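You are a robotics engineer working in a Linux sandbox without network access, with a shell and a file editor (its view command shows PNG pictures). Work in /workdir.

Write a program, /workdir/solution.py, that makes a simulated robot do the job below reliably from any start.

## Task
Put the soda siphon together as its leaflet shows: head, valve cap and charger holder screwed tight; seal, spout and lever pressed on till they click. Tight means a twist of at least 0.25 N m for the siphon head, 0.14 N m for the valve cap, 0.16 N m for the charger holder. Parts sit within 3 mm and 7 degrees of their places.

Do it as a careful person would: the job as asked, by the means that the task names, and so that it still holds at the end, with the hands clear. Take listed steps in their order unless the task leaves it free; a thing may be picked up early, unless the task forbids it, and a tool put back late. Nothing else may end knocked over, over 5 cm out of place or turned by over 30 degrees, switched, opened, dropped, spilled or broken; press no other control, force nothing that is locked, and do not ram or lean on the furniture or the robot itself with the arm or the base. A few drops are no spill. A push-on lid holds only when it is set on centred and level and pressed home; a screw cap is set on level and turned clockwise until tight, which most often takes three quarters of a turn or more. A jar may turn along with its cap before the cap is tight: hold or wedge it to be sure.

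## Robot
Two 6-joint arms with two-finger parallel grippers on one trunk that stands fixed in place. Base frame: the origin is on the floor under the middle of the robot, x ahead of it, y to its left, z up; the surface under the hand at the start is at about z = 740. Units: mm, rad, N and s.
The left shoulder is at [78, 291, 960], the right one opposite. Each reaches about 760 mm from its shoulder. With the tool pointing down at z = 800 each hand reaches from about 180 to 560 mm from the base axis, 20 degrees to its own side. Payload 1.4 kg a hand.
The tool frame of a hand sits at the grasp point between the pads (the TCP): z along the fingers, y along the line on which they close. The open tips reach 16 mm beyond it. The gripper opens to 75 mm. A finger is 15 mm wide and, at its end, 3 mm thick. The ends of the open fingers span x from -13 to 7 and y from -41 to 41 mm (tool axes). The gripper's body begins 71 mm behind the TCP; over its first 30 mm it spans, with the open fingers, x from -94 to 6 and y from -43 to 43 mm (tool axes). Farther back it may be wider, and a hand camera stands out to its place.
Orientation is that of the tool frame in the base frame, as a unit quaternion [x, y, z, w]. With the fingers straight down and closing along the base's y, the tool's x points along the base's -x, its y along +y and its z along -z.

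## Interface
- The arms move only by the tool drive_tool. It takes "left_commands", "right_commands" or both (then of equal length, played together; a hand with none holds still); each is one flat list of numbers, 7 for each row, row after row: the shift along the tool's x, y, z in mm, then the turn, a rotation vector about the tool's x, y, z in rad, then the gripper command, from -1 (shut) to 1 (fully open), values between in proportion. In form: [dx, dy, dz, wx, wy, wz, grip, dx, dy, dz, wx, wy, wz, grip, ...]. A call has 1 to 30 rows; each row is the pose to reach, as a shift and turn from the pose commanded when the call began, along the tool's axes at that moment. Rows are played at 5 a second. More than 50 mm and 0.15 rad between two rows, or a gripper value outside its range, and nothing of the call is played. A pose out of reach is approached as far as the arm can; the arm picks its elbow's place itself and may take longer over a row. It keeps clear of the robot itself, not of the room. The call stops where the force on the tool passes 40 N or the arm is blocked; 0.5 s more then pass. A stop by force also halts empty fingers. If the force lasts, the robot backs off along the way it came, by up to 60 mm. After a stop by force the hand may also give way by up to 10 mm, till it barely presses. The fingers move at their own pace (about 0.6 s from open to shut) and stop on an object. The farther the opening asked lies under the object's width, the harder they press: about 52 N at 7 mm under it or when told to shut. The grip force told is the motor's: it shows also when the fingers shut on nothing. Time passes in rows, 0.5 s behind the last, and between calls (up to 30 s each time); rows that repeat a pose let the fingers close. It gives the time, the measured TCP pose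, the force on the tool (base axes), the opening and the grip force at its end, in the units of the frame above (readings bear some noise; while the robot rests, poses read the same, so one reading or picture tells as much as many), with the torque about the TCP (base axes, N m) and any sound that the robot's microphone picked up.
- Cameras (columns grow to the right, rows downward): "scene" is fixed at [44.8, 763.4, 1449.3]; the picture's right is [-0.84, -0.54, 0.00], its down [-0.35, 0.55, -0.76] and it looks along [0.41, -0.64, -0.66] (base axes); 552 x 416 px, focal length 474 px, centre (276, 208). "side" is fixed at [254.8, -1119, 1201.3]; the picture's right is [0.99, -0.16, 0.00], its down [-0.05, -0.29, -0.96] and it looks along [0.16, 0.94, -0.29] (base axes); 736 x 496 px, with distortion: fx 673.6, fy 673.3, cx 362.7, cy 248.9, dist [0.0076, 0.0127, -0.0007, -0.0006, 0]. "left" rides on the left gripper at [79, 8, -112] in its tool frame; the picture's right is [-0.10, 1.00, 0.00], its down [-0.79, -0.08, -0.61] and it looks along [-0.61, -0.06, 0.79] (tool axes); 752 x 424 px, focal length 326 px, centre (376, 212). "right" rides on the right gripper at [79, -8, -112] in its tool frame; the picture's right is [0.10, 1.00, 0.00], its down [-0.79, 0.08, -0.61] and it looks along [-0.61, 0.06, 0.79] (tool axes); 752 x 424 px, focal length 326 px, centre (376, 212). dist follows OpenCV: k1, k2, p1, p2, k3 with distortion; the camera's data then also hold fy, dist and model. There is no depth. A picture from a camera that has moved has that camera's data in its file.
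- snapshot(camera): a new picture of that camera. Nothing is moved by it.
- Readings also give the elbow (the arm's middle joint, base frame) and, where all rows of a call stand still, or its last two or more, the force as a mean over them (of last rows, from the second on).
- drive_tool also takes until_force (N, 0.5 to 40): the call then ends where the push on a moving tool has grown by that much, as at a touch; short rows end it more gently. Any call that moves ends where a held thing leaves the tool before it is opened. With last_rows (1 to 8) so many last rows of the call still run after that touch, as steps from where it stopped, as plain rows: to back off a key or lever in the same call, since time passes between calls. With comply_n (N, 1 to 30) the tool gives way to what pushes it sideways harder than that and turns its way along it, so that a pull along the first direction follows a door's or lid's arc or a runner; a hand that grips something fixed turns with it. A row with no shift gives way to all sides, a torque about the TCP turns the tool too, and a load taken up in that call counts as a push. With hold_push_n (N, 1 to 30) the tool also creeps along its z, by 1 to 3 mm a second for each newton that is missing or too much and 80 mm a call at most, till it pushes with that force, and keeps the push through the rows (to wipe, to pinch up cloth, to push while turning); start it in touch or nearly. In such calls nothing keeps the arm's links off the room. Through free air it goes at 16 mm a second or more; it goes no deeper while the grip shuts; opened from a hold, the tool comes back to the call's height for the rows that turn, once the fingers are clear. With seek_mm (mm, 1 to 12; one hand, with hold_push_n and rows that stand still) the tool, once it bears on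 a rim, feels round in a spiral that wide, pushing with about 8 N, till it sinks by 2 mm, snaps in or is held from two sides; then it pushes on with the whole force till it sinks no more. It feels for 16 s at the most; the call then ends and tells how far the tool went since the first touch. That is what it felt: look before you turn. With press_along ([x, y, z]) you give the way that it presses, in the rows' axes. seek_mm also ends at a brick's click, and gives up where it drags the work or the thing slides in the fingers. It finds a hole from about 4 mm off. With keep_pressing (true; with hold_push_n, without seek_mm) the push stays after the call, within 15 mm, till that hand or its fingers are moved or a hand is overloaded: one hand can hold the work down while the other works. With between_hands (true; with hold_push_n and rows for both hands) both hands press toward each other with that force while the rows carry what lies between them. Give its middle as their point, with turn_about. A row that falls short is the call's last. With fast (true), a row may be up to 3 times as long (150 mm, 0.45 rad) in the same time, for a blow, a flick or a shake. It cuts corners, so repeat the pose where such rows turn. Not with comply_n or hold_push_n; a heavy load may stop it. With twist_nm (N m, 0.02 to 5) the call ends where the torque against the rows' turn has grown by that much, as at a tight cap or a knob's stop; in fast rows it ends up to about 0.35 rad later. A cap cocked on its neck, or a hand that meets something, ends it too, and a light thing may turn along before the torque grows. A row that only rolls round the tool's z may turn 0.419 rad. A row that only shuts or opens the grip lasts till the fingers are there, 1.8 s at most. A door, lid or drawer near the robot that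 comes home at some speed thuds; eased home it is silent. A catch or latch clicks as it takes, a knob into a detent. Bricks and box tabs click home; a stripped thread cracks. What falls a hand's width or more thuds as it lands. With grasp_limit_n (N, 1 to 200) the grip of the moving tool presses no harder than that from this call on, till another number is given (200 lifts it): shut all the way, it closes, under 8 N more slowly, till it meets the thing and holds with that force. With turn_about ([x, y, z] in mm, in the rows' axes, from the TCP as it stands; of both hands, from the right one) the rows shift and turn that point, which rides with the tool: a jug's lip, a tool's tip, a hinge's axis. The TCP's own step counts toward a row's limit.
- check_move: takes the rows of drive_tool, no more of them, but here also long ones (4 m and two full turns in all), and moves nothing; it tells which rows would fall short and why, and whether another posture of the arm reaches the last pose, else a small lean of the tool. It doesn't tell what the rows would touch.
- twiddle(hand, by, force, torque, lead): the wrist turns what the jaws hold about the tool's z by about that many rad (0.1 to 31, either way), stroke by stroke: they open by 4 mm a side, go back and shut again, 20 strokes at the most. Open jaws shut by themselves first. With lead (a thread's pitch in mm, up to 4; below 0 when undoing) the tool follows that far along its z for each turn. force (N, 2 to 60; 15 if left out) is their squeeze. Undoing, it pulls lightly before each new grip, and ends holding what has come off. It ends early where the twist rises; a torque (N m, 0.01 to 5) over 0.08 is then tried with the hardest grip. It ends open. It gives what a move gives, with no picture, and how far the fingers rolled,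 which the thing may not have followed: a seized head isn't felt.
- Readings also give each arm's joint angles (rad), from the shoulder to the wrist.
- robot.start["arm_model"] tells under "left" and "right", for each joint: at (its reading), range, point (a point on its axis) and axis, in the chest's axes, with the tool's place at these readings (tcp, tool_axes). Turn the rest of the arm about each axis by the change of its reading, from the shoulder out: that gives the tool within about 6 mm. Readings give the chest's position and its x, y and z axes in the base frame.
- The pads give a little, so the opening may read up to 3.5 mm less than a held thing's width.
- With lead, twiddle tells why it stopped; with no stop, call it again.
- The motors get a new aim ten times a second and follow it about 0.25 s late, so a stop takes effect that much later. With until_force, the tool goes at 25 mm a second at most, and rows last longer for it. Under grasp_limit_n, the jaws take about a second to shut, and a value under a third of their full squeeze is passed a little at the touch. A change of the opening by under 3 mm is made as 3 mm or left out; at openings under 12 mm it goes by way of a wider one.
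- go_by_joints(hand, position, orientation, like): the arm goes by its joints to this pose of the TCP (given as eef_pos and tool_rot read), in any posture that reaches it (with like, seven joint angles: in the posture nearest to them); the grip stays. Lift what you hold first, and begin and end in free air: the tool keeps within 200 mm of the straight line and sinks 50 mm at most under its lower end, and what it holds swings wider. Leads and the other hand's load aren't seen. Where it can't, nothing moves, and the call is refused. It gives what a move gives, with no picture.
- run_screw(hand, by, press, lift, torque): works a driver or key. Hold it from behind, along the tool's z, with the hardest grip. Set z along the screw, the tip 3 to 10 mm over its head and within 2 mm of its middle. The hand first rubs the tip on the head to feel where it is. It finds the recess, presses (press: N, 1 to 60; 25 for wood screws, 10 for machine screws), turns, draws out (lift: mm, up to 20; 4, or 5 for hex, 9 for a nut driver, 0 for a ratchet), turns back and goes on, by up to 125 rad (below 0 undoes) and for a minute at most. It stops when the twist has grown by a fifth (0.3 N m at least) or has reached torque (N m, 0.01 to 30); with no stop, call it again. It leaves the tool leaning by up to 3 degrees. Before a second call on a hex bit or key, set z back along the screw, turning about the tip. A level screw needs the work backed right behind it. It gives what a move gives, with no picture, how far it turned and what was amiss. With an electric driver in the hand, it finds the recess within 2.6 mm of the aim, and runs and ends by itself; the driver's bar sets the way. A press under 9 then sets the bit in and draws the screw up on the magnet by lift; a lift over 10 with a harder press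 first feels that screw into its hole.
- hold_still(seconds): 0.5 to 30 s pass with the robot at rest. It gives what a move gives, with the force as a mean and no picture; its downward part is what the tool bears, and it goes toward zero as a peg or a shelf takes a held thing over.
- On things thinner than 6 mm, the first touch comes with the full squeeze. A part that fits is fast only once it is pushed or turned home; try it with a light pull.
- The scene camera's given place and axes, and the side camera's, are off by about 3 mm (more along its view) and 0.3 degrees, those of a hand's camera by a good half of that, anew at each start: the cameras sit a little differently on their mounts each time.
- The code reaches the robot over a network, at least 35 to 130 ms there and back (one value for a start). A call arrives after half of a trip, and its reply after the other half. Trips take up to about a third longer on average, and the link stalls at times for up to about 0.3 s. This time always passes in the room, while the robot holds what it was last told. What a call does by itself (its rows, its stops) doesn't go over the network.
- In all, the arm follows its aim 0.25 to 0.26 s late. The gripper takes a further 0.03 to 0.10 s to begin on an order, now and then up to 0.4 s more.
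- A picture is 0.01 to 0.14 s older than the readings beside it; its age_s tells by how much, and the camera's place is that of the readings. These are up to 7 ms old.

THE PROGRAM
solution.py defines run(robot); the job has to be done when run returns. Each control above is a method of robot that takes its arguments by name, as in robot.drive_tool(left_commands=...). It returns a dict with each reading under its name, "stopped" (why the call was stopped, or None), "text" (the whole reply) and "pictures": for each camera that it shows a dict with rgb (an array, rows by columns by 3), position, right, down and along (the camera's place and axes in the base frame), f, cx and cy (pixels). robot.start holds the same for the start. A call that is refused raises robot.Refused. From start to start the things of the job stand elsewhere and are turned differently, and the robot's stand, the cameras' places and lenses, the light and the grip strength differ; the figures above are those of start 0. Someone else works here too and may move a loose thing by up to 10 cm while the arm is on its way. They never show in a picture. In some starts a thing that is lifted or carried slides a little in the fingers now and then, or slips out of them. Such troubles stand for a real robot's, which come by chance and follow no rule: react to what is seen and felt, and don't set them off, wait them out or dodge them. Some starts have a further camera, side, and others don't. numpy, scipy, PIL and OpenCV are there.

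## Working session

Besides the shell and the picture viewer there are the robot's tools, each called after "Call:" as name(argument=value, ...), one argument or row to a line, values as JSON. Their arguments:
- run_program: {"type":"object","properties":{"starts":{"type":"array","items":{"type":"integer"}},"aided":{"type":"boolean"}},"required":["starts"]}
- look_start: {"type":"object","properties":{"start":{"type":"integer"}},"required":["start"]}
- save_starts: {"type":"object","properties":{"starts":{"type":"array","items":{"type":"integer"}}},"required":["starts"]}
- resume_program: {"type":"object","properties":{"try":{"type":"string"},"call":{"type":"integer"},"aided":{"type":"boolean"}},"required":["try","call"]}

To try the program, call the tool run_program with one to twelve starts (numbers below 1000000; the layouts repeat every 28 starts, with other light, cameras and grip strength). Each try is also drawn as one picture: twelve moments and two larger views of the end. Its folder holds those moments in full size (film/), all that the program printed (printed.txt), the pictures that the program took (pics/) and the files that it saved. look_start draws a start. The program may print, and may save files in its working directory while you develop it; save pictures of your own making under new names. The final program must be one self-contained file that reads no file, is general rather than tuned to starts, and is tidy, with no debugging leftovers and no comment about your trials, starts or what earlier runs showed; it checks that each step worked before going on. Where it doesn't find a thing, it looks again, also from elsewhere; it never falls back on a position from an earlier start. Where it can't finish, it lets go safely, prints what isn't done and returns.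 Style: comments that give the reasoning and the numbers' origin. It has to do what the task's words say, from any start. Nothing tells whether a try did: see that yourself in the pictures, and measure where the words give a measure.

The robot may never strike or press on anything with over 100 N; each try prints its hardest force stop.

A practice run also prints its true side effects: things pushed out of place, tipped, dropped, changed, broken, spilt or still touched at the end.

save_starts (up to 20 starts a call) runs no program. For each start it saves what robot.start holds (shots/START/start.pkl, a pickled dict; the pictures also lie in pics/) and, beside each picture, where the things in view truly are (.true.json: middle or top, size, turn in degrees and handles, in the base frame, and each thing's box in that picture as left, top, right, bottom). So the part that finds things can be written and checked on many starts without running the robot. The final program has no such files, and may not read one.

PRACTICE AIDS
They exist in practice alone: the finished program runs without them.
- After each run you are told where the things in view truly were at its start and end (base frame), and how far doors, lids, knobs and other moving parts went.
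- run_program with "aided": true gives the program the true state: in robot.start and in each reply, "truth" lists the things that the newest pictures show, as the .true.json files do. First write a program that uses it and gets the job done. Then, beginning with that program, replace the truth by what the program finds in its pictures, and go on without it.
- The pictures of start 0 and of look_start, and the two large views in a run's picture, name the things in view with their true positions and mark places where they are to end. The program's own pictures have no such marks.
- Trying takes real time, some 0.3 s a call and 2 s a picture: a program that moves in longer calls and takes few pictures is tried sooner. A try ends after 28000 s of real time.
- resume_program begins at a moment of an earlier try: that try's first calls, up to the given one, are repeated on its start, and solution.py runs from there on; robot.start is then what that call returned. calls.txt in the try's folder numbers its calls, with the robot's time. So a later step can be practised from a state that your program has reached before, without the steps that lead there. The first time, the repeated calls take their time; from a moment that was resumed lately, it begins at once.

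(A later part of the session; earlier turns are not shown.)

```bash
cd /workdir; cat src/g_motion.py src/b_parts.py
```

```text
# ---------------------------------------------------------------------------
# Keeping clear of things, and moving
# ---------------------------------------------------------------------------

class Trouble(Exception):
    """A step didn't go as it should. The caller makes things safe and tries again."""


BALL = unit(Shape(box(ROBOT, (-1, 1), (-1, 1), (-1, 1)), step=0.6).skin)
LEVERS = np.array([750, 700, 500, 300, 230, 150])  # the most that a point of the hand moves per rad of each joint
NEAR, FAR = 14.0, 50.0  # clearance beyond this doesn't matter to a hand at work, and to one on its way


@functools.cache
def hand_points(hand, opening, coarse):
    """Points over a hand and the margin that each needs: none at the fingertips, 6 mm from the palm back."""
    points = np.vstack([apply(T, shape.skin) for shape, T in gripper(hand, pose(), opening)])
    tips = points[:, 2] > -25
    points = np.vstack([thinned(points[tips], 6 if coarse else 2.5), thinned(points[~tips], 14 if coarse else 10)])
    return points, np.interp(points[:, 2], (-70, -15), (6, 0))


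class Room:
    """All that one arm and its load have to keep clear of, as a cloud of points. The other may yet sink by drop."""

    def __init__(self, sight, hand, *but, drop=0):
        self.sight, self.hand, other = sight, hand, OTHER[hand]
        names = [name for name in sight.things() if name not in but]
        clouds = {name: apply(sight.pose(name), SHAPES[name].skin) for name in names}
        load = [clouds.pop(name) for name in names if sight.root(name) == hand]
        self.load = thinned(apply(inv(sight.pose(hand)), np.vstack(load)), 5) if load else np.zeros((0, 3))
        if other not in but:
            arm = np.vstack([apply(sight.pose(other), hand_points(other, round(sight.opening[other]), False)[0])]
                            + [middle + radius * BALL for middle, radius in zip(*limbs(other, sight.q[other]))]
                            + [clouds.pop(name) for name in names if sight.root(name) == other])
            clouds[other] = np.vstack([arm - sunk * UP for sunk in np.linspace(0, drop, math.ceil(drop / 15) + 1)])
        self.tree = cKDTree(np.vstack([TRUNK.skin, *clouds.values()]))

    def clearance(self, T, q, opening, travelling=False):
        """The least distance to anything. The table and the load count only for a travelling arm."""
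        (points, margins), (middles, radii) = hand_points(self.hand, round(opening), travelling), limbs(self.hand, q)
        if travelling:
            points, margins = np.vstack([points, self.load]), np.r_[margins, np.zeros(len(self.load))]
        points = apply(T, points)
        above = min(points[:, 2].min(), (middles[:, 2] - radii).min()) - self.sight.floor
        far = FAR if travelling else NEAR
        return min((self.tree.query(points, distance_upper_bound=far + 6)[0] - margins).min(), far,
                   (self.tree.query(middles)[0] - radii).min(), above / 2 if travelling else far * (above > 0.7))

    def clearance_at(self, q):
        T = self.sight.corrected(self.hand, chain(self.hand, q)[0], error_terms(self.hand, q))
        return self.clearance(T, q, self.sight.opening[self.hand], True)

    def route(self, start, end):
        """Joint angles to pass through on a short way that keeps 20 mm clear, less only near its ends."""
        ends = [(q, self.clearance_at(q) - 1.5) for q in (start, end)]

        def slack(q):
            return self.clearance_at(q) - min(20, *[spare + 0.05 * np.abs(q - at) @ LEVERS for at, spare in ends])

        def passable(a, b):
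            way, length = 0, np.abs(b - a) @ LEVERS + 1e-6
            while way < length:
                spare = slack(a + (b - a) * way / length)
                if spare < 0:
                    return False
                way += spare + 8
            return True

        nodes, known, chance = [start, end], {}, self.sight.chance
        for q, up, back in itertools.product((start, end), (0, 60, 140), (0, 70)):
            nodes.append(joints(self.hand, shift(z=up) @ chain(self.hand, q)[0] @ shift(z=-back)))
        for _ in range(8):
            nodes[2:] = [q for q in np.clip(nodes[2:], JOINT_LOW + 0.06, JOINT_HIGH - 0.06)
                         if q[2] > FOREARM_BEND + 0.15 and chain(self.hand, q)[0][0, 3] > 170 and slack(q) > 0]
            cost = np.linalg.norm((np.array(nodes)[:, None] - nodes) * LEVERS, axis=2) + 80
            while True:
                total, before = dijkstra(cost, indices=1, return_predecessors=True)
                if np.isinf(total[0]):
                    break
                path = [0]
                while path[-1] != 1:
                    path.append(before[path[-1]])
                for i, j in zip(path, path[1:]):
                    key = frozenset((nodes[i].tobytes(), nodes[j].tobytes()))
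                    if key not in known:
                        known[key] = passable(nodes[i], nodes[j])
                    if not known[key]:
                        cost[i, j] = cost[j, i] = np.inf
                        break
                else:
                    return [nodes[i] for i in path]
            nodes += [start + (end - start) * chance.random() + chance.normal(0, 0.4, 6) for _ in range(20)]
        raise Trouble(f"there is no clear way for the {self.hand} arm")


class Arms(Sight):
    """Moves the hands to where they are truly wanted, as far as the arms' errors are known."""

    def __init__(self, robot):
        super().__init__()
        self.robot, self.grip, self.chance = robot, dict.fromkeys(SIDE, OPEN), np.random.default_rng(0)
        self.force = {hand: np.zeros(3) for hand in SIDE}  # what each hand is made to push with
        self.floor = TABLE + 185  # till the table has been seen, the bottle may stand anywhere
        self.clicked = False
        self.take(robot.start)

    def take(self, reply):
        self.last = reply
        self.clicked |= any(sound in reply.get("heard", "") for sound in ("snap", "click"))
        for hand in SIDE:
            T = pose(reply[hand + "_eef_pos"], Rotation.from_quat(reply[hand + "_tool_rot"]).as_matrix())
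            self.note(hand, T, np.delete(reply[hand + "_joint angles"], 2))
            self.opening[hand] = reply[hand + "_gripper_width"]
        return reply

    def snap(self, hand):
        return self.develop(hand, self.robot.snapshot(camera=hand)["pictures"][hand])

    def play(self, hand, readings, force=None, **options):
        """Sends the tool through poses as it reads them, and changes its push to a force on the way.

        The poses count from the present reading, so a sag or a push stays.
        """
        forces = np.linspace(self.force[hand], self.force[hand] if force is None else force, len(readings) + 1)
        sent, *goals = [leading(hand, T, push) for T, push in zip([self.read[hand], *readings], forces)]
        grip = 2 * self.grip[hand] / OPEN - 1
        rows = [float(value) for T in inv(sent) @ goals for value in (*T[:3, 3], *rotvec(T), grip)]
        reply = self.take(self.robot.drive_tool(**{hand + "_commands": rows}, **options))
        # After a stop the robot commands the pose that it reads, which ends any push.
        self.force[hand] = forces[-1] * (not reply["stopped"])
        return reply

    def bear(self, hand, force):
        """Pushes with a force on what the hand touches or holds."""
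        return self.play(hand, [self.read[hand]] * (2 + int(np.linalg.norm(force - self.force[hand]) / 3)), force)

    def follow(self, hand, way, pace):
        """Follows a way (from 0..1 to a reading) at so many mm a row, easing in and out; nothing may stop it."""
        marks = [way(share) for share in np.linspace(0, 1, 9)]
        steps = np.array([gap(a, b) for a, b in zip(marks, marks[1:])]).reshape(-1, 2, 3)
        count = int(8 * (np.linalg.norm(steps, axis=2) / (pace, 0.0028 * pace)).max() * np.pi / 2) + 1
        shares = np.r_[(1 - np.cos(np.linspace(0, np.pi, count + 1)[1:])) / 2, 1]
        for part in np.array_split(shares, len(shares) // 24 + 1):
            if self.play(hand, [way(share) for share in part])["stopped"]:
                raise Trouble(f"the {hand} arm was stopped")
            # The soft wrist may be held back by centimetres without a stop, and has to be eased off then.
            short = gap(self.read[hand], way(part[-1]))[:3]
            if np.linalg.norm(short) > 25:
                self.step(hand, -1.4 * short, 10)
                raise Trouble(f"the {hand} arm was held back")

    def slide(self, hand, goal, pace=20.0):
        """Moves the tool along a straight line."""
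        start = self.pose(hand)
        if min(leeway(self.posture(hand, blend(start, goal, share))) for share in (0.5, 1)) < -0.03:
            raise Trouble(f"the {hand} arm can't reach where it should")
        self.follow(hand, lambda share: self.reading_for(hand, blend(start, goal, share)), pace)

    def withdraw(self, hand, far):
        """Draws the tool straight back, as much of the way as the arm can."""
        goals = self.pose(hand) @ np.array([shift(z=-back) for back in np.linspace(0, far, 8)])
        self.slide(hand, goals[np.cumprod(leeway(self.posture(hand, goals[1:])) > -0.015).sum()])

    def step(self, hand, way, pace=3.0, **options):
        """Shifts the tool from where it was last sent, without turning it."""
        count = min(int(np.linalg.norm(way) / pace) + 1, 28)
        shares = [*np.arange(1, count + 1) / count, 1]
        return self.play(hand, [pose(share * np.array(way)) @ self.read[hand] for share in shares], **options)

    def spin(self, hand, middle, degrees, **options):
        """Turns the tool clockwise about an upright axis; tells how far it went."""
        start = self.pose(hand)
        self.play(hand, [self.reading_for(hand, pose(middle) @ turn("z", -a) @ pose(-middle) @ start)
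                         for a in np.linspace(0, degrees, int(abs(degrees) / 6) + 2)[1:]], **options)
        return -math.degrees(gap(start, self.pose(hand))[5])

    def settle(self, hand, goal, point=(0, 0, 12), within=0.5):
        """Brings a point of the tool near its goal.

        Friction lets each move land some 0.4 mm off by chance, so only a share of each miss is made up for.
        """
        for _ in range(6):
            miss = apply(goal, point) - apply(self.pose(hand), point)
            if np.linalg.norm(miss * (1, 1, 0.6)) < within:
                break
            self.step(hand, miss * np.interp(np.linalg.norm(miss), (1, 3), (0.5, 0.9)))

    def travel(self, hand, goal):
        """Takes the tool to a goal by a way that is clear."""
        end = joints(hand, self.reading_for(hand, goal))
        if leeway(end) < -0.02:
            raise Trouble(f"the {hand} arm can't reach where it should")
        path = Room(self, hand).route(joints(hand, self.read[hand]), end)
        for b in path[1:]:
            a = joints(hand, self.read[hand])
            self.follow(hand, lambda share: chain(hand, a + (b - a) * share)[0], 40.0)

    def fingers(self, hand, opening, **options):
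        self.grip[hand] = min(opening, OPEN)
        self.play(hand, [self.read[hand]] * 3, **options)


# ---------------------------------------------------------------------------
# The parts. Each is drawn upright as it is fitted, its origin at the middle of its lower end.
# Sizes (mm) were measured by fitting these outlines to close pictures from several sides.
# ---------------------------------------------------------------------------

NOTHING, BLUE, RED, ORANGE, YELLOW, BRASS, GREEN, BLACK, WHITE, SLATE, METAL, THREAD, WOOD, PAPER, ROBOT = range(15)


def tube(colour, radius, a, b):
    """A round rod from a to b."""
    length = math.dist(a, b)
    return Lathe(colour, [(0, 0), (radius, 0), (radius, length), (0, length)], a, np.subtract(b, a), creases=False)


def head_arm(degrees, length, half_width, rounding):
    """One of the three flat arms of the head, with rounded corners at its end."""
    plan = [(10, half_width)] + [(length - rounding * (1 - math.cos(a)), half_width - rounding * (1 - math.sin(a)))
                                 for a in np.radians([0, 30, 60, 90])]
    corners = [(x, side * y, z) for x, y in plan for side in (-1, 1) for z in (29.2, 39.95)]
    return Block(GREEN, apply(turn("z", degrees), corners))


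def head_pin(at):
    return Lathe(BRASS, [(0, 40), (3.8, 40), (3.8, 49.6), (2.9, 51.4), (0, 51.4)], at)


INLET, SPOUT_PIN, LEVER_PIN = (51.4, 0, 0), (-37.7, 0, 0), (0, 32.6, 0)
SPOUT_PATH = [(0, 0, 20), (0, 0, 26.2), (4.9, 0, 31.8), (29, 0, 32.6), (47, 0, 7.9)]

SHAPES = {
    "bottle": Shape(ring(BLACK, 0, 44.6, 0, 17),
                    Lathe(METAL, [(0, 1), (44, 1), *[(17 + 27 * math.cos(a), 119.5 + 38.3 * math.sin(a))
                                                     for a in np.radians(range(0, 91, 15))], (0, 157.8)], creases=False),
                    ring(METAL, 12.9, 17.6, 157.8, 171), ring(THREAD, 12.9, 17.7, 171, 185), step=7),
    "collar": Shape(ring(BLUE, 18.5, 28, 0, 9)),
    "sleeve": Shape(Lathe(WHITE, [(8.7, 0), (12.3, 0), (12.3, 56), (17.4, 56), (17.4, 59.1), (8.7, 59.1), (8.7, 0)])),
    "riser": Shape(Lathe(YELLOW, [(0, 0), (4, 0), (4, 157.5), (8.4, 172.3), (15.8, 172.3), (15.8, 175.4), (4.9, 175.4),
                                  (4.7, 178.3), (3.3, 180), (0, 180)])),
    "gasket": Shape(ring(RED, 5.7, 17, 0, 5.9)),
    "head": Shape(Lathe(GREEN, [(0, 26), (18.5, 26), (18.5, 0), (23.2, 0), (23.2, 40), (0, 40)]),
                  ring(BRASS, 6.7, 11.2, 40, 62), ring(BRASS, 9.9, 13.3, 40, 49.2, INLET),
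                  head_pin(SPOUT_PIN), head_pin(LEVER_PIN),
                  head_arm(0, 64.1, 14.1, 7), head_arm(180, 48.3, 11.3, 5), head_arm(90, 42.1, 8.5, 6), step=4),
    "piston": Shape(Lathe(BRASS, [(0, 0), (6.3, 0), (6.3, 6.7), (2.4, 6.7), (2.4, 33), (1.8, 35.6), (0, 35.6)]), step=3),
    "spring": Shape(ring(METAL, 4.4, 5.8, 0, 12.8), step=3),
    "cap": Shape(Lathe(BLACK, [(12, 0), (16, 0), (16, 15), (3.3, 15), (3.3, 12.5), (12, 12.5), (12, 0)]), step=4),
    "spout": Shape(Lathe(METAL, [(0, 14), (4, 14), (4, 0), (7.7, 0), (7.7, 20), (0, 20)]),
                   *[tube(METAL, 4.2, a, b) for a, b in zip(SPOUT_PATH, SPOUT_PATH[1:])], step=4),
    "seal": Shape(ring(ORANGE, 4.3, 9.5, 0, 9.7), step=3),
    "charger": Shape(Lathe(SLATE, [(0, 0), (4.2, 0), (4.2, 9.8), (8.9, 18), (8.9, 55.6), (7.4, 61), (4.4, 64),
                                   (0, 64)]), step=4),
    "holder": Shape(Lathe(GREEN, [(0, 69), (11.2, 68.9), (11.2, 12), (14.2, 11.9), (14.2, 0), (17.3, 0), (17.3, 12.3),
                                  (14.8, 12.4), (14.8, 68), (10, 73), (0, 73)])),
    "lever": Shape(Lathe(BLACK, [(0, 14), (4, 14), (4, 0), (7.9, 0), (7.9, 44), (0, 44)]),
                   Block(BLACK, [(x, side * w, z) for x, w in ((0, 7), (73, 10.3), (77, 6.2))
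                                 for side in (-1, 1) for z in (37.4, 43.8)]), step=4),
    # Not parts, but in the way: the draining block, and the A3 leaflet that leans back by 27 degrees.
    "block": Shape(box(WOOD, (-90, 90), (-28, 28), (0, 38)), step=8),
    "leaflet": Shape(Block(PAPER, [(x + d, y, z) for x, z in ((0, 0), (134, 265)) for d in (0, 2) for y in (-210, 210)]),
                     step=14),
}

ROUND = set(SHAPES) - {"head", "spout", "lever", "block", "leaflet"}

# How each may rest on the table, as its turn about its x axis; the usual way first. The odd angles
# are those of a part lying on its wide end and its narrow one.
RESTS = {
    "bottle": [0], "collar": [0], "sleeve": [0, 84.8, 180], "riser": [86], "gasket": [0], "head": [0],
    "piston": [0, 98.4], "spring": [0, 90], "cap": [0, 180, 90], "spout": [92, -92], "seal": [0, 90],
    "charger": [0, 90], "holder": [92.6, 0], "lever": [90, -90], "block": [0], "leaflet": [0],
}

# The rests in which a part may be set down on its way: it stays put, and can be taken up again.
SETTLED = {name: RESTS[name] if name in ("spout", "lever") else RESTS[name][:1] for name in RESTS} | {
    "sleeve": [0, 84.8], "charger": [90], "holder": [92.6, 0], "cap": [0, 90], "piston": [0, 98.4]}


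def resting(name, tilt, x, y, degrees):
    """The pose of a thing on the table with its middle over (x, y)."""
    T = turn("z", degrees) @ turn("x", tilt)
    middle = apply(T, SHAPES[name].middle)
    return shift(x - middle[0], y - middle[1], TABLE - apply(T, SHAPES[name].skin)[:, 2].min()) @ T
```

```bash
cd /workdir; cat src/h_plans.py
```

```text
# ---------------------------------------------------------------------------
# Where each part goes, and how to hold it on the way
# ---------------------------------------------------------------------------

@dataclass
class Seat:
    parent: str
    T: np.ndarray  # the fitted part's pose on its parent
    entry: float  # how far above that it first meets anything
    rim: float = -99.0  # the height on the fitted part that fingers have to stay above
    loose: float = 0.0  # how far above its place it stands till it is screwed or pressed home


SEATS = {
    "collar": Seat("bottle", shift(z=157.8), 27.2),
    "sleeve": Seat("bottle", shift(z=129), 56, 56),
    "riser": Seat("bottle", shift(z=15.8), 172.3, 172.3),
    "gasket": Seat("bottle", shift(z=191.2), 5, -2),
    "head": Seat("bottle", shift(z=171), 28, loose=9),
    "piston": Seat("head", shift(z=40), 22, 22),
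    "spring": Seat("head", shift(z=47.5), 28, 14.5),
    "cap": Seat("head", shift(z=52), 12, loose=4.5),
    "spout": Seat("head", pose(SPOUT_PIN) @ shift(z=40) @ turn("z", 180), 11.5, 0, 3),
    "seal": Seat("head", pose(INLET) @ shift(z=40), 9.5, 8.7, 3),
    "charger": Seat("head", pose(INLET) @ shift(z=40), 9.7),
    "holder": Seat("head", pose(INLET) @ shift(z=40), 64, loose=6),
    "lever": Seat("head", pose(LEVER_PIN) @ shift(z=40) @ turn("z", -90), 11.5, 0, 3),
}


@dataclass
class Hold:
    """A place where a part can be gripped."""
    frame: np.ndarray  # on the part, midway between the pads; they close along its y
    width: float
    round: bool = True  # whether they may as well close along any other line square to its z
    cost: float = 0.0


HOLDS = {
    "bottle": [Hold(shift(z=175), 35.2)],
    "collar": [Hold(shift(z=6), 56), Hold(shift(z=9), 56, cost=0.5)],
    "sleeve": [Hold(shift(z=57.4), 34.8), Hold(shift(z=46), 24.6, cost=1)],
    "riser": [Hold(shift(z=173.8), 31.6), Hold(shift(z=148), 8, cost=1)],
    "gasket": [Hold(shift(z=5), 34), Hold(shift(z=7), 34, cost=0.5)],
    "head": [Hold(shift(z=52), 22.4)],
    "piston": [Hold(shift(z=31), 4.8), Hold(shift(z=17), 4.8, cost=1)],
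    "spring": [Hold(shift(z=9.5), 11.6)],
    "cap": [Hold(shift(z=9), 32)],
    "spout": [Hold(shift(z=10), 15.4)],
    "seal": [Hold(shift(z=10), 19)],
    "charger": [Hold(shift(z=46), 17.6)],
    "holder": [Hold(shift(z=48), 29.6)],
    "lever": [Hold(shift(z=38), 15.8), Hold(shift(z=20), 15.8), Hold(shift(62, 0, 40.6) @ turn("x", 90), 6.4, False, 1)],
}

PLAY = 7.0  # between each open finger and the part
BACK = 45.0  # the straight approach to a grasp
HOVER = 10.0  # above a part's entry, where the way through free air ends
SPINS = ROUND | {"head"}  # these may be set down turned any way about their own axis


@dataclass
class Grasp:
    hand: str
    T: np.ndarray  # the tool's pose on the part
    hold: Hold
    cost: float = 0.0

    @property
    def opening(self):
        return min(self.hold.width + 2 * PLAY, OPEN)


@dataclass
class Family:
    """Grasps between which a held part changes by no more than a spin that doesn't matter."""
    hold: Hold
    cost: float
    poses: np.ndarray


@functools.cache
def families(name):
    """All grasps in which the fingers meet a part only where they should."""
    found, (heights, backs, thick) = [], np.array(FINGER_SECTIONS[::-1]).T
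    for hold, lean, depth in itertools.product(HOLDS[name], range(-170, 181, 10), (9, 6, 3.5)):
        poses = (hold.frame @ spins(10 if hold.round else 180) @ turn("y", -lean) @ DOWN @ shift(-1, 0, depth - 16))
        tried = poses[:1] if name in ROUND else poses
        x, y, z = np.moveaxis((SHAPES[name].skin - tried[:, None, :3, 3]) @ tried[:, :3, :3], -1, 0)
        between = (x < 7) & (z < 17) & (x > np.interp(z, heights, backs) - 1)
        out = np.abs(y) - hold.width / 2
        bad = (between & (out > 0.5) & (out < PLAY + np.interp(z, heights, thick) + 3)) | ((z < -60) & (x < 15) & (x > -105))
        poses = poses[np.broadcast_to(~bad.any(axis=1), len(poses))]
        found += [Family(hold, hold.cost + (9 - depth) / 5, group)
                  for group in ([poses] if name in SPINS else poses[:, None]) if len(group)]
    return found


@functools.cache
def spins(step):
    return np.array([turn("z", degrees) for degrees in range(0, 360, step)])


def strain(q, margin=0.05):
    """The cost of postures so near a limit of the arm."""
    spare = leeway(q)
    return np.where(spare < margin, np.inf, 25 * np.maximum(0.35 - spare, 0) ** 2)


def crowding(clearance, margin=2.5):
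    return np.inf if clearance < margin else (NEAR - clearance) ** 2 / 60


def cheapest(costs, further, tries):
    """The least sum of a cost and a further one that is slow to reckon, and its index; None if all are infinite.

    It gives up after so many tries once something will do, else after five times as many.
    """
    best, chosen = np.inf, None
    for count, index in enumerate(np.argsort(costs)):
        if costs[index] >= best or count >= tries * (5 if chosen is None else 1):
            break
        cost = costs[index] + further(index)
        if cost < best:
            best, chosen = cost, index
    return best, chosen


def release_height(name, T, width):
    """How far above its seat a part has to be let go, so that the fingers stay off the rim."""
    points = apply(T, hand_points("left", round(width), False)[0])
    lowest = points[np.linalg.norm(points[:, :2], axis=1) < 22, 2].min(initial=999)
    return max(SEATS[name].rim + 1 - lowest, SEATS[name].loose)


class Station:
    """A pose in which a part is taken or left, with what that costs in each of some families of grasps.

    A subclass tells which poses the tool passes through there, and what else speaks against a grasp.
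    A plan keeps full margins; once the part is in hand, a small share of them has to do.
    """

    def __init__(self, planner, rooms, name, T, kinds, share=1.0):
        self.planner, self.rooms, self.name, self.T, self.kinds, self.known = planner, rooms, name, T, kinds, {}
        self.share = share
        self.starts = np.cumsum([0] + [len(family.poses) for family in kinds])
        self.poses = np.concatenate([family.poses for family in kinds])
        bias = self.bias() + np.repeat(planner.whim(len(kinds)), np.diff(self.starts))
        fine, self.costs = np.isfinite(bias), {hand: bias.copy() for hand in rooms}
        way = self.way(fine)
        for hand, costs in self.costs.items():
            costs[fine] += strain(planner.posture(hand, way), 0.07 * share - 0.02).max(axis=0, initial=0)
        self.rough = np.array([np.minimum.reduceat(costs, self.starts[:-1]) for costs in self.costs.values()])

    def least(self, extra=0.0):
        """The cost of the best grasp of all, given extra costs by hand and family."""
        hands, count = list(self.rooms), len(self.kinds)
        return cheapest((self.rough + extra + [family.cost for family in self.kinds]).ravel(), lambda index: (
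            self.best(hands[index // count], index % count)[0] - self.rough.flat[index]), 8)[0]

    def best(self, hand, kind):
        """The cost and the tool's pose on the part for the best of a family, the things around allowed for."""
        def further(index):
            clearance = NEAR
            for T in self.way([self.starts[kind] + index])[:, 0]:
                opening = min(self.kinds[kind].hold.width + 2 * self.play, OPEN)
                clearance = min(clearance, self.rooms[hand].clearance(T, self.planner.posture(hand, T), opening))
                if clearance < 2.5 * self.share:
                    break
            return crowding(clearance, 2.5 * self.share)

        if (hand, kind) not in self.known:
            cost, index = cheapest(self.costs[hand][self.starts[kind]:self.starts[kind + 1]], further, 4)
            self.known[hand, kind] = cost, None if index is None else self.kinds[kind].poses[index]
        return self.known[hand, kind]


class OnTable(Station):
    play = PLAY

    def bias(self):
        """Best are fingers that point down and close on a level line."""
        tools = self.T @ self.poses
        slant, down = np.abs(tools[:, 2, 1]), -tools[:, 2, 2]
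        tips = tools[:, 2] @ (6, 0, 16, 1)
        fine = (down > 0.25 * self.share) & (slant < 0.7 - 0.1 * self.share) & (tips > TABLE + 0.7 * self.share)
        return np.where(fine, 3 * slant + 2 * (1 - down), np.inf)

    def way(self, which):
        tools = self.T @ self.poses[which]
        return np.array([tools, tools @ shift(z=-BACK / 2), tools @ shift(z=-BACK), shift(z=25) @ tools])


class OnSeat(Station):
    play = 3.0

    def bias(self):
        self.low = np.repeat([release_height(self.name, family.poses[0], family.hold.width) for family in self.kinds],
                             np.diff(self.starts))
        return np.where(self.low <= SEATS[self.name].entry - 1 - 2 * self.share, self.low / 15, np.inf)

    def way(self, which):
        tools, entry = self.T @ self.poses[which], SEATS[self.name].entry
        low = tools.copy()
        low[:, 2, 3] += self.low[which] + 3
        return np.array([low, low @ shift(z=-15), low @ shift(z=-35), shift(z=entry / 2 + HOVER) @ tools,
                         shift(z=entry + HOVER) @ tools])


def rough_transfer(start, end):
    """Hands by families: the cost of taking a part from one station to another, the things around left aside."""
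    return start.rough + end.rough + [family.cost for family in start.kinds]


def transfer(start, end):
    """The best grasp that takes a part from one station to another, or None."""
    hands, count = list(start.rooms), len(start.kinds)

    def further(index):
        row, kind = divmod(index, count)
        there = end.best(hands[row], kind)[0] - end.rough[row, kind]
        return there if np.isinf(there) else there + start.best(hands[row], kind)[0] - start.rough[row, kind]

    cost, index = cheapest(rough_transfer(start, end).ravel(), further, 30)
    if index is not None:
        hand, kind = hands[index // count], index % count
        return Grasp(hand, start.best(hand, kind)[1], start.kinds[kind].hold, cost)


class Planner(Arms):
    def __init__(self, robot):
        super().__init__(robot)
        self.setbacks = 0

    def whim(self, count):
        """Costs by chance, which grow with each setback in a step, so that what failed isn't just repeated."""
        return 0.5 * max(self.setbacks - 1, 0) * self.chance.random(count)

    def seat(self, name):
        return self.pose(SEATS[name].parent) @ SEATS[name].T

    def height(self, name):
        """How far a part is above its seat."""
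        return (inv(self.seat(name)) @ self.pose(name))[2, 3]

    def rooms(self, *but):
        """What each arm has to keep clear of while the other is parked."""
        return {hand: Room(self, hand, OTHER[hand], *but) for hand in SIDE}

    def free_spots(self, name, radius):
        """Places on bare table with room for a thing, well apart, the best first."""
        inland = CELL * (cv2.distanceTransform(np.uint8(self.vacant), cv2.DIST_L2, 5) - 0.5)
        free = cKDTree(np.vstack([apply(self.pose(other), SHAPES[other].skin)[:, :2]
                                  for other in self.things() if self.root(other) != name])).query(PLACES)[0]
        costs = np.maximum(65 + radius - free, 0) ** 2 / 900
        costs += np.linalg.norm((PLACES - (320 if name == "bottle" else 390, 0)) * (1, 0.8), axis=2) / 40
        if name == "bottle":
            # Up at the head, the fingers can point down only within 385 mm of a shoulder.
            costs += np.maximum(np.linalg.norm(np.abs(PLACES) - shoulder("left")[:2], axis=2) - 370, 0) / 15
        costs[(np.minimum(free, inland) < radius + 15) | (PLACES[..., 0] < 250)] = np.inf
        while np.isfinite(costs).any():
            spot = PLACES.reshape(-1, 2)[costs.argmin()]
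            costs[np.linalg.norm(PLACES - spot, axis=2) < 90] = np.inf
            yield spot

    def plan(self, name, share=1.0):
        """The grasp in which to lift a part, and the station to set it down at first if no good grasp also fits it."""
        rooms, kinds = self.rooms(), families(name)
        here = OnTable(self, rooms, name, self.pose(name), kinds, share)
        seat = OnSeat(self, rooms, name, self.seat(name), kinds, share)
        direct = transfer(here, seat)
        if direct and direct.cost < 6:
            return direct, None
        rooms, radius = self.rooms(name), SHAPES[name].radius
        stops = [OnTable(self, rooms, name, resting(name, tilt, *spot, degrees), kinds)
                 for spot in itertools.islice(self.free_spots(name, radius), 5) for tilt in SETTLED[name]
                 for degrees in ([0] if name in SPINS and tilt % 180 == 0 else range(0, 360, 30))]

        def further(index):
            legs = transfer(here, stops[index]), transfer(stops[index], seat)
            return sum(leg.cost if leg else np.inf for leg in legs) - rough[index]

        rough = np.array([rough_transfer(here, stop).min() + rough_transfer(stop, seat).min() for stop in stops])
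        cost, index = cheapest(rough, further, 6)
        # Setting a part down on the way has to be worth it.
        if index is None or (direct and direct.cost < cost / 2 + 3):
            return direct, None
        return transfer(here, stops[index]), stops[index]

    def viewpoint(self, hand, spot, radius, across=None, drop=0):
        """A pose from which a hand's camera sees a spot well, at a wide angle to another line of sight if given."""
        # A large thing is seen from farther off, and one on the table also from higher up, clear of its neighbours.
        low = spot[2] < TABLE + 60
        others, wide, steepness = self.bodies(hand), max(radius - 35, 0) / 3 + 6 * low, 55 if low else 35
        targets = spot + np.mgrid[-1:2, -1:2, -1:2].reshape(3, -1).T * (radius / 2, radius / 2, 5)
        # The spot is put in the upper half of the picture, which the fingers leave free.
        fars, holds = zip(*[(far, shift(z=-far) @ turn("z", roll) @ turn("x", -up) @ turn("y", aside)
                             @ inv(camera_mount(hand))) for far in np.array((150, 190, 240, 310)) + 9 * wide
                            for roll in range(0, 360, 30) for aside, up in ((0, 18), (-28, 14), (28, 14))])
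        poses, costs = [], []
        for around, down in itertools.product(range(0, 360, 15), (20, 35, 50, 65)):
            sight = turn("z", around) @ turn("y", 90 + down)
            rays = targets - (spot - 200 * sight[:3, 2])
            depth, _ = cast(others, spot - 200 * sight[:3, 2], unit(rays))
            cost = 5 * np.mean(depth < np.linalg.norm(rays, axis=1) - 2 * radius) + abs(down - steepness) / (30 if low else 60)
            if across is not None:
                cost += 3 * (unit(across[:2]) @ unit(sight[:2, 2])) ** 2
            poses.extend(pose(spot) @ sight @ holds)
            costs.extend(cost + np.array(fars) / 80)
        room, postures = Room(self, hand, drop=drop), self.posture(hand, np.array(poses))

        def further(index):
            clearance = room.clearance(poses[index], postures[index], OPEN, True) - wide
            return np.inf if clearance < 18 else max(35 - clearance, 0) / 20

        index = cheapest(costs + strain(postures) + self.whim(len(costs)), further, 200)[1]
        return None if index is None else poses[index]
```

```bash
cd /workdir; cat src/d_belief.py src/e_pictures.py
```

```text
# ---------------------------------------------------------------------------
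# What is known: one Kalman filter over the errors of both arms and the poses of all things
# ---------------------------------------------------------------------------

def sigmas(mm, degrees):
    """Six standard deviations of a twist, from one or three each for shift and turn."""
    return np.r_[np.broadcast_to(mm, 3), np.radians(np.broadcast_to(degrees, 3))]


# What error_terms leaves unexplained: about a millimetre, alike in postures within half a radian.
DRIFT, DRIFT_SPAN = sigmas(0.9, 0.2), 0.8


class Belief:
    """A tree of frames. Each hangs on a parent (None is the table) and has six error states, a twist in itself.

    Every picture ties a camera to the things it shows, so the arms' errors are learnt as the job goes
    on, and the pose of a held part against its seat ends up far better known than either alone.
    """

    def __init__(self):
        self.parent, self.local, self.index = {}, {}, {}
        self.read, self.q, self.terms, self.errors = {}, {}, {}, {}
        self.P = np.zeros((0, 0))
        for hand in SIDE:
            count = error_terms(hand, JOINT_LOW).shape[1]
            self.errors[hand] = np.zeros(count)
            self.errors[hand][SAG_TERMS] = 2
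            self.reserve(hand + " arm", np.eye(count))
            self.add(hand, hand + " arm", pose(), np.diag(DRIFT ** 2))
            self.add(hand + " eye", hand, camera_mount(hand), np.diag(sigmas(1.7, 0.2) ** 2))

    def reserve(self, name, spread):
        if name not in self.index:
            self.index[name] = slice(len(self.P), len(self.P) + len(spread))
            self.P = np.pad(self.P, (0, len(spread)))
        own = self.index[name]
        self.P[own, :] = self.P[:, own] = 0
        self.P[own, own] = spread

    def add(self, name, parent, local, spread):
        self.parent[name], self.local[name] = parent, local
        self.reserve(name, spread)

    def things(self):
        return [name for name in self.parent if name in SHAPES]

    def root(self, name):
        """The hand that carries a thing, or the lowest thing of its stack."""
        while name not in SIDE and self.parent[name]:
            name = self.parent[name]
        return name

    def note(self, hand, T, q):
        """Takes in a reading of an arm."""
        if hand in self.q:
            keep, own = math.exp(-np.linalg.norm(q - self.q[hand]) / DRIFT_SPAN), self.index[hand]
            self.local[hand] = blend(pose(), self.local[hand], keep)
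            self.P[own, :] *= keep
            self.P[:, own] *= keep
            self.P[own, own] += np.diag(DRIFT ** 2) * (1 - keep ** 2)
        self.read[hand], self.q[hand], self.terms[hand] = T, q, error_terms(hand, q)

    def corrected(self, hand, T, terms):
        shift_, turn_ = np.split(terms @ self.errors[hand], 2)
        return nudge(T, np.r_[shift_ + np.cross(turn_, T[:3, 3]), turn_])

    def reading_for(self, hand, goal):
        """What the arm will read when its tool truly is at the goal."""
        T = goal
        for _ in range(3):
            true = self.corrected(hand, T, error_terms(hand, joints(hand, T))) @ self.local[hand]
            T = nudge(T, gap(true, goal))
        return T

    def posture(self, hand, T):
        """Nearly the joint angles for one true pose or many: only the two largest kinds of error are allowed for."""
        errors = self.errors[hand]
        return joints(hand, pose(-errors[6:9] * SHOULDER_ERROR[:3]) @ T) - errors[:6] * OFFSETS

    def pose(self, name):
        if name is None:
            return pose()
        if name.endswith(" arm"):
            hand = name.split()[0]
            return self.corrected(hand, self.read[hand], self.terms[hand])
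        return self.pose(self.parent[name]) @ self.local[name]

    def jacobian(self, name):
        """From the error states to the frame's twist about the base origin."""
        J = np.zeros((6, len(self.P)))
        while name and not name.endswith(" arm"):
            J[:, self.index[name]] = adjoint(self.pose(name))
            name = self.parent[name]
        if name:
            J[:, self.index[name]] = self.terms[name.split()[0]]
        return J

    def relative(self, name, other, frame=None):
        """From the error states to a frame's twist against another, told in the given frame or its own."""
        return adjoint(inv(self.pose(name) if frame is None else frame)) @ (self.jacobian(name) - self.jacobian(other))

    def spread(self, name, other, frame=None):
        H = self.relative(name, other, frame)
        return H @ self.P @ H.T

    def learn(self, H, information, pull):
        """Takes in a measurement of H times the errors, given as its information matrix and vector."""
        PH = self.P @ H.T
        gain = PH @ np.linalg.inv(np.eye(len(H)) + information @ H @ PH)
        self.P -= gain @ information @ PH.T
        self.P = (self.P + self.P.T) / 2
        change = gain @ pull
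        for name in self.parent:
            self.local[name] = moved(self.local[name], change[self.index[name]])
        for hand in SIDE:
            self.errors[hand] += change[self.index[hand + " arm"]]

    def loosen(self, name, noise, frame=None):
        """Admits that a frame may have moved, by six sigmas told in the given frame or its own."""
        A = np.eye(6) if frame is None else adjoint(inv(self.pose(name)) @ frame)
        self.P[self.index[name], self.index[name]] += A @ np.diag(noise ** 2) @ A.T

    def hang(self, name, parent, T, frame, kept, noise):
        """Hangs a thing on a new parent at pose T. Its errors along the kept axes of a frame stay, the others end."""
        rows = adjoint(inv(T) @ frame) @ np.diag(kept) @ self.relative(name, parent, frame)
        own, across = self.index[name], rows @ self.P
        itself = across @ rows.T
        self.P[own, :], self.P[:, own] = across, across.T
        self.P[own, own] = itself
        self.parent[name], self.local[name] = parent, inv(self.pose(parent)) @ T
        self.loosen(name, noise, frame)


# ---------------------------------------------------------------------------
# Pictures: colours, and fitting a shape's edges to them
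# ---------------------------------------------------------------------------

# Ranges of hue (degrees), saturation and brightness, with the table taken as white of brightness 1.
# They hold some 90 % of each colour's pixels in ten lightings. Metal and white have no colour to go by.
COLOURS = {
    BLUE: ((208, 232), (0.38, 1), (0.2, 9)), RED: ((-10, 12), (0.45, 1), (0.35, 9)),
    ORANGE: ((14, 34), (0.48, 1), (0.38, 9)), BRASS: ((30, 70), (0.35, 1), (0.15, 1.25)),
    YELLOW: ((38, 62), (0.38, 1), (0.45, 9)), WOOD: ((26, 46), (0.28, 0.7), (0.4, 9)),
    GREEN: ((120, 178), (0.22, 1), (0.12, 9)), BLACK: ((-60, 300), (0, 0.35), (0, 0.58)),
    SLATE: ((180, 240), (0.07, 0.4), (0.3, 1.15)),
}


def sample(image, uv):
    uv = uv.astype(np.float32)
    return cv2.remap(image, uv[..., 0], uv[..., 1], cv2.INTER_LINEAR, borderMode=cv2.BORDER_REPLICATE)


class Picture:
    def __init__(self, data, T):
        self.rgb, self.T = data["rgb"], T
        self.focus, self.centre = data["f"], np.array([data["cx"], data["cy"]]) - 0.5
        self.size = np.array(self.rgb.shape[1::-1])
        self.smooth = cv2.GaussianBlur(self.rgb.astype(np.float32), (0, 0), 0.6)
        # Edge strength (saturating) times the cosine and sine of twice the edge's direction: summed along
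        # an outline it is high for the right edges and averages out in clutter. Hue counts more than brightness.
        grey = self.smooth.mean(axis=2, keepdims=True)
        mixed = grey + 2 * (self.smooth - grey)
        du, dv = cv2.Sobel(mixed, cv2.CV_32F, 1, 0) / 8, cv2.Sobel(mixed, cv2.CV_32F, 0, 1) / 8
        uu, vv, uv = (du * du).mean(axis=2), (dv * dv).mean(axis=2), (du * dv).mean(axis=2)
        weak = (0.025 * (cv2.blur(grey, (7, 7)) + 30)) ** 2
        self.directions = cv2.GaussianBlur(np.dstack([uu - vv, 2 * uv]) / (uu + vv + weak)[..., None], (0, 0), 0.8)
        self.steep = uu + vv > weak
        self.colours, self.pale, self.bare = {}, None, None

    def balance(self, white):
        """Sorts the pixels by colour, given that of the table."""
        hsv = cv2.cvtColor(self.smooth / np.float32(white), cv2.COLOR_RGB2HSV)
        hsv[..., 0] = (hsv[..., 0] + 60) % 360 - 60
        # In a shadow wider than any part, brightness counts against that of the shaded table.
        hsv[..., 2] /= np.clip(cv2.morphologyEx(hsv[..., 2], cv2.MORPH_CLOSE, np.ones((91, 91))), 0.15, 1)
        for colour, ranges in COLOURS.items():
            self.colours[colour] = cv2.inRange(hsv, *np.array(ranges, float).T.copy()) // 255
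        self.pale = (hsv[..., 1] < 0.22) & (hsv[..., 2] > 0.4)
        self.bare = self.pale & ~self.steep

    @property
    def eye(self):
        return self.T[:3, 3]

    def project(self, points):
        seen = (points - self.eye) @ self.T[:3, :3]
        return self.centre + self.focus * seen[..., :2] / np.maximum(seen[..., 2:], 1)

    def rays(self, uv):
        return unit(np.c_[(uv - self.centre) / self.focus, np.ones(len(uv))]) @ self.T[:3, :3].T

    def inside(self, uv, margin=3):
        return ((uv > margin) & (uv < self.size - 1 - margin)).all(axis=-1)

    def on_plane(self, uv, height):
        """Where pixels meet a level plane; far away if they look above it."""
        rays = self.rays(uv)
        return self.eye + rays * (height - self.eye[2]) / np.minimum(rays[:, 2:], -1e-3)

    def motion(self, T, points):
        """How the pixels of a body's points move with a twist in its frame: points x 2 x 6."""
        to_eye = inv(self.T) @ T
        seen = apply(to_eye, points)
        along = (np.eye(3)[:2] - (seen[:, :2] / seen[:, 2:])[..., None] * UP) @ to_eye[:3, :3]
        along *= self.focus / seen[:, 2:, None]
        return np.concatenate([along, np.cross(points[:, None], along)], axis=2)

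    def find_edges(self, uv, normals, reach):
        """For each point the way along its normal to the likeliest edge within reach, and a weight."""
        steps = np.arange(-reach - 1, reach + 1.01, 0.5)
        line = uv[:, None] + steps[:, None] * normals[:, None]
        profile = sum(sample(self.smooth, line + k * normals[:, None, ::-1] * (-1, 1)) for k in (-1, 0, 1)) / 3
        change = profile[:, 2:] - profile[:, :-2]
        strength = np.sqrt(change.mean(axis=2) ** 2 + 4 * change.var(axis=2)) / (profile.mean(axis=(1, 2))[:, None] + 30)
        before, at, after, steps = strength[:, :-2], strength[:, 1:-1], strength[:, 2:], steps[2:-2]
        score = np.sqrt(at) * np.exp(-(steps / reach) ** 2) * ((at > before) & (at >= after))
        best = np.arange(len(uv)), score.argmax(axis=1)
        way = steps[best[1]] + 0.25 * (before - after)[best] / np.minimum((before - 2 * at + after)[best], -1e-6)
        weight = np.clip((at[best] - 0.012) / 0.04, 0, 1) * (score[best] > 0)
        return np.where(weight > 0, way, 0), weight


class Outline:
    """The edges of a body that a picture should show, with the body's colour to either side of each."""

    def __init__(self, picture, shape, T, others):
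        pixel = max(np.linalg.norm(apply(T, shape.middle) - picture.eye), 60) / picture.focus
        points, tangents = shape.edges(T, picture.eye, 2.5 * pixel)
        world = apply(T, points)
        uv = picture.project(world)
        ahead = picture.project(world + 0.1 * tangents @ T[:3, :3].T) - uv
        normals = unit(ahead[:, ::-1] * (-1, 1) + 1e-12)
        keep = picture.inside(uv) & (np.linalg.norm(ahead, axis=1) > 0.02 / pixel)
        points, uv, normals, far = points[keep], uv[keep], normals[keep], np.linalg.norm(world[keep] - picture.eye, axis=1)
        rays = picture.rays(np.vstack([uv, uv - 1.5 * normals, uv + 1.5 * normals, uv - 4 * normals, uv + 4 * normals]))
        depth, colour = (a.reshape(3, -1) for a in shape.cast(T, picture.eye, rays[:3 * len(uv)]))
        behind, _ = cast(others, picture.eye, rays)
        behind = behind.reshape(5, -1)
        own = depth[0] > far - 0.3
        # Where two solids meet flush there is no edge, and the gripper's creases aren't modelled.
        with np.errstate(invalid="ignore"):
            flush = (colour[1] == colour[2]) & ((np.abs(depth[1] + depth[2] - 2 * far) < 0.4 * pixel) | (colour[1] == ROBOT))
        own &= ~flush & (colour[1:].max(axis=0) > 0)
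        keep = own & (behind.min(axis=0) > far - 1.5)
        if (colour == WHITE).any():  # white on a burnt-out table has no edge to show
            keep &= sum(sample(picture.smooth, (uv + k * normals)[None])[0].max(axis=1) < 247 for k in (-2, 2)) > 0
        self.shown = keep.sum() / max(own.sum(), 1) * len(uv) / max(len(world), 1)
        self.points, self.uv, self.normals = points[keep], uv[keep], normals[keep]
        self.sides = (colour[1:] * (depth[1:] < behind[1:3])).T[keep]
        self.outward = (self.sides[:, 0] > 0) * 1.0 - (self.sides[:, 1] > 0)
        self.weight = np.where(self.sides[:, 0] == self.sides[:, 1], 0.5, 1.0)

    def __len__(self):
        return len(self.points)


def agreement(picture, outline, uv, reach):
    """Edge and colour agreement (each up to 1) of an outline at these pixels, for all shifts within reach."""
    def summed(image, at, weights):
        at = np.round(at).astype(int)
        low, span = at.min(axis=0), 2 * reach + 1
        patch = cv2.warpAffine(image, np.c_[np.eye(2), reach - low], tuple((np.ptp(at, axis=0) + span).tolist()),
                               flags=cv2.INTER_NEAREST).astype(np.float32)
        u, v = (at - low).T
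        windows = np.lib.stride_tricks.sliding_window_view(patch, (span, span), axis=(0, 1))[v, u]
        return np.tensordot(weights.astype(np.float32), windows, weights.ndim)

    (nu, nv), share = outline.normals.T, outline.weight / outline.weight.sum()
    edges = summed(picture.directions, uv, np.c_[nu * nu - nv * nv, 2 * nu * nv] * share[:, None])
    colours = np.zeros_like(edges)
    beside = uv[:, None] + outline.normals[:, None] * np.array([-1.5, 1.5])[:, None]
    for colour in set(outline.sides.ravel()) & set(picture.colours):
        within = outline.sides == colour
        without = ~within & within[:, ::-1]
        weights = (within - without * within.sum() / max(without.sum(), 1)) / np.count_nonzero(outline.sides)
        colours += summed(picture.colours[colour], (beside + without[..., None] * (beside - uv[:, None]))[within | without],
                          weights[within | without])
    return edges, colours


class Fit:
    """The pose near T at which a shape best matches a picture, given the spread of its twist against the camera."""

    def __init__(self, picture, shape, T, spread, others):
        self.picture, self.shape, self.start, self.others = picture, shape, T, others
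        values, vectors = np.linalg.eigh(spread)
        self.root = vectors * np.sqrt(np.maximum(values, 1e-12))
        self.T, self.off, self.edges, self.colour = T, np.zeros(6), 0.0, 0.0
        self.tinted = all(solid.colour in COLOURS for solid in shape.solids)
        self.outline = Outline(picture, shape, T, others)
        if len(self.outline) >= 8:
            self.search()
            self.refine()

    def at(self, off):
        """The pose for an offset told in sigmas."""
        return moved(self.start, self.root @ off)

    def search(self):
        """Tries all likely shifts in the picture, for a few of the likely turns and sizes."""
        motion = self.picture.motion(self.start, self.outline.points) @ self.root
        slide = motion.mean(axis=0)
        _, sizes, ways = np.linalg.svd(slide)
        reach = int(min(3 * sizes[0] + 1, 70))
        _, bends, modes = np.linalg.svd((motion @ ways[2:].T).reshape(-1, 4) / math.sqrt(len(motion)), full_matrices=False)
        counts = np.minimum((bends[:2] * 1.2).astype(int), (6, 2))
        to_off = slide.T @ np.linalg.inv(slide @ slide.T + 0.1 * np.eye(2))
        offs = np.dstack(np.mgrid[-reach:reach + 1, -reach:reach + 1][::-1]) @ to_off.T
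        best = -np.inf
        for steps in np.ndindex(*(2 * counts + 1)):
            bend = (steps - counts) / (counts + 0.5) * 2.7 @ modes[:2] @ ways[2:]
            uv = self.picture.project(apply(self.at(bend), self.outline.points))
            score = sum(agreement(self.picture, self.outline, uv, reach)) - 0.012 * ((offs + bend) ** 2).sum(axis=2)
            if score.max() > best:
                best, self.off = score.max(), bend + offs[np.unravel_index(score.argmax(), score.shape)]

    def refine(self):
        """Robust least squares on the edges nearby. Leaves the measurement as information and pull."""
        picture, nuisance = self.picture, np.zeros(3)
        for step, reach in enumerate((3.5, 3, 2.5, 2, 1.5, 1.5)):
            self.T = self.at(self.off)
            if step in (0, 3):
                self.outline = outline = Outline(picture, self.shape, self.T, self.others)
                if len(outline) < 8:
                    return
            # Blur and light widen an outline by some 0.25 px and shift it by some 0.1 px, all its points alike.
            extra = np.c_[0.25 * outline.outward, 0.1 * outline.normals]
            uv = picture.project(apply(self.T, outline.points)) + outline.normals * (extra @ nuisance)[:, None]
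            way, found = picture.find_edges(uv, outline.normals, reach)
            # Neighbouring points err alike, so an outline counts as 40 points of 0.3 px at the most.
            weight = outline.weight * found / (1 + (2.5 * way / reach) ** 2) ** 2 * min(1, 40 / len(uv)) / 0.3 ** 2
            J = np.c_[(picture.motion(self.T, outline.points) * outline.normals[..., None]).sum(axis=1), extra]
            A = J.T @ (J * weight[:, None])
            b = J.T @ (weight * way) + A @ np.r_[self.root @ self.off, nuisance]
            out = A[:6, 6:] @ np.linalg.inv(A[6:, 6:] + np.eye(3))
            self.information, self.pull = A[:6, :6] - out @ A[6:, :6], b[:6] - out @ b[6:]
            self.off = np.linalg.solve(self.root.T @ self.information @ self.root + np.eye(6), self.root.T @ self.pull)
            nuisance = np.linalg.solve(A[6:, 6:] + np.eye(3), b[6:] - A[6:, :6] @ self.root @ self.off)
        self.T = self.at(self.off)
        self.edges = np.average(found * (np.abs(way) < 0.9), weights=outline.weight)
        self.colour = float(agreement(picture, outline, uv, 0)[1][0, 0])

    def apart(self):
        """The share of bare table just outside the outline."""
        outline = self.outline
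        around = (outline.uv + 4 * outline.normals * outline.outward[:, None])[outline.outward != 0]
        around = around[np.isinf(self.shape.cast(self.T, self.picture.eye, self.picture.rays(around))[0])]
        u, v = np.clip(around, 0, self.picture.size - 1).astype(int).T
        return self.picture.bare[v, u].sum() / max(len(u), 1)
```

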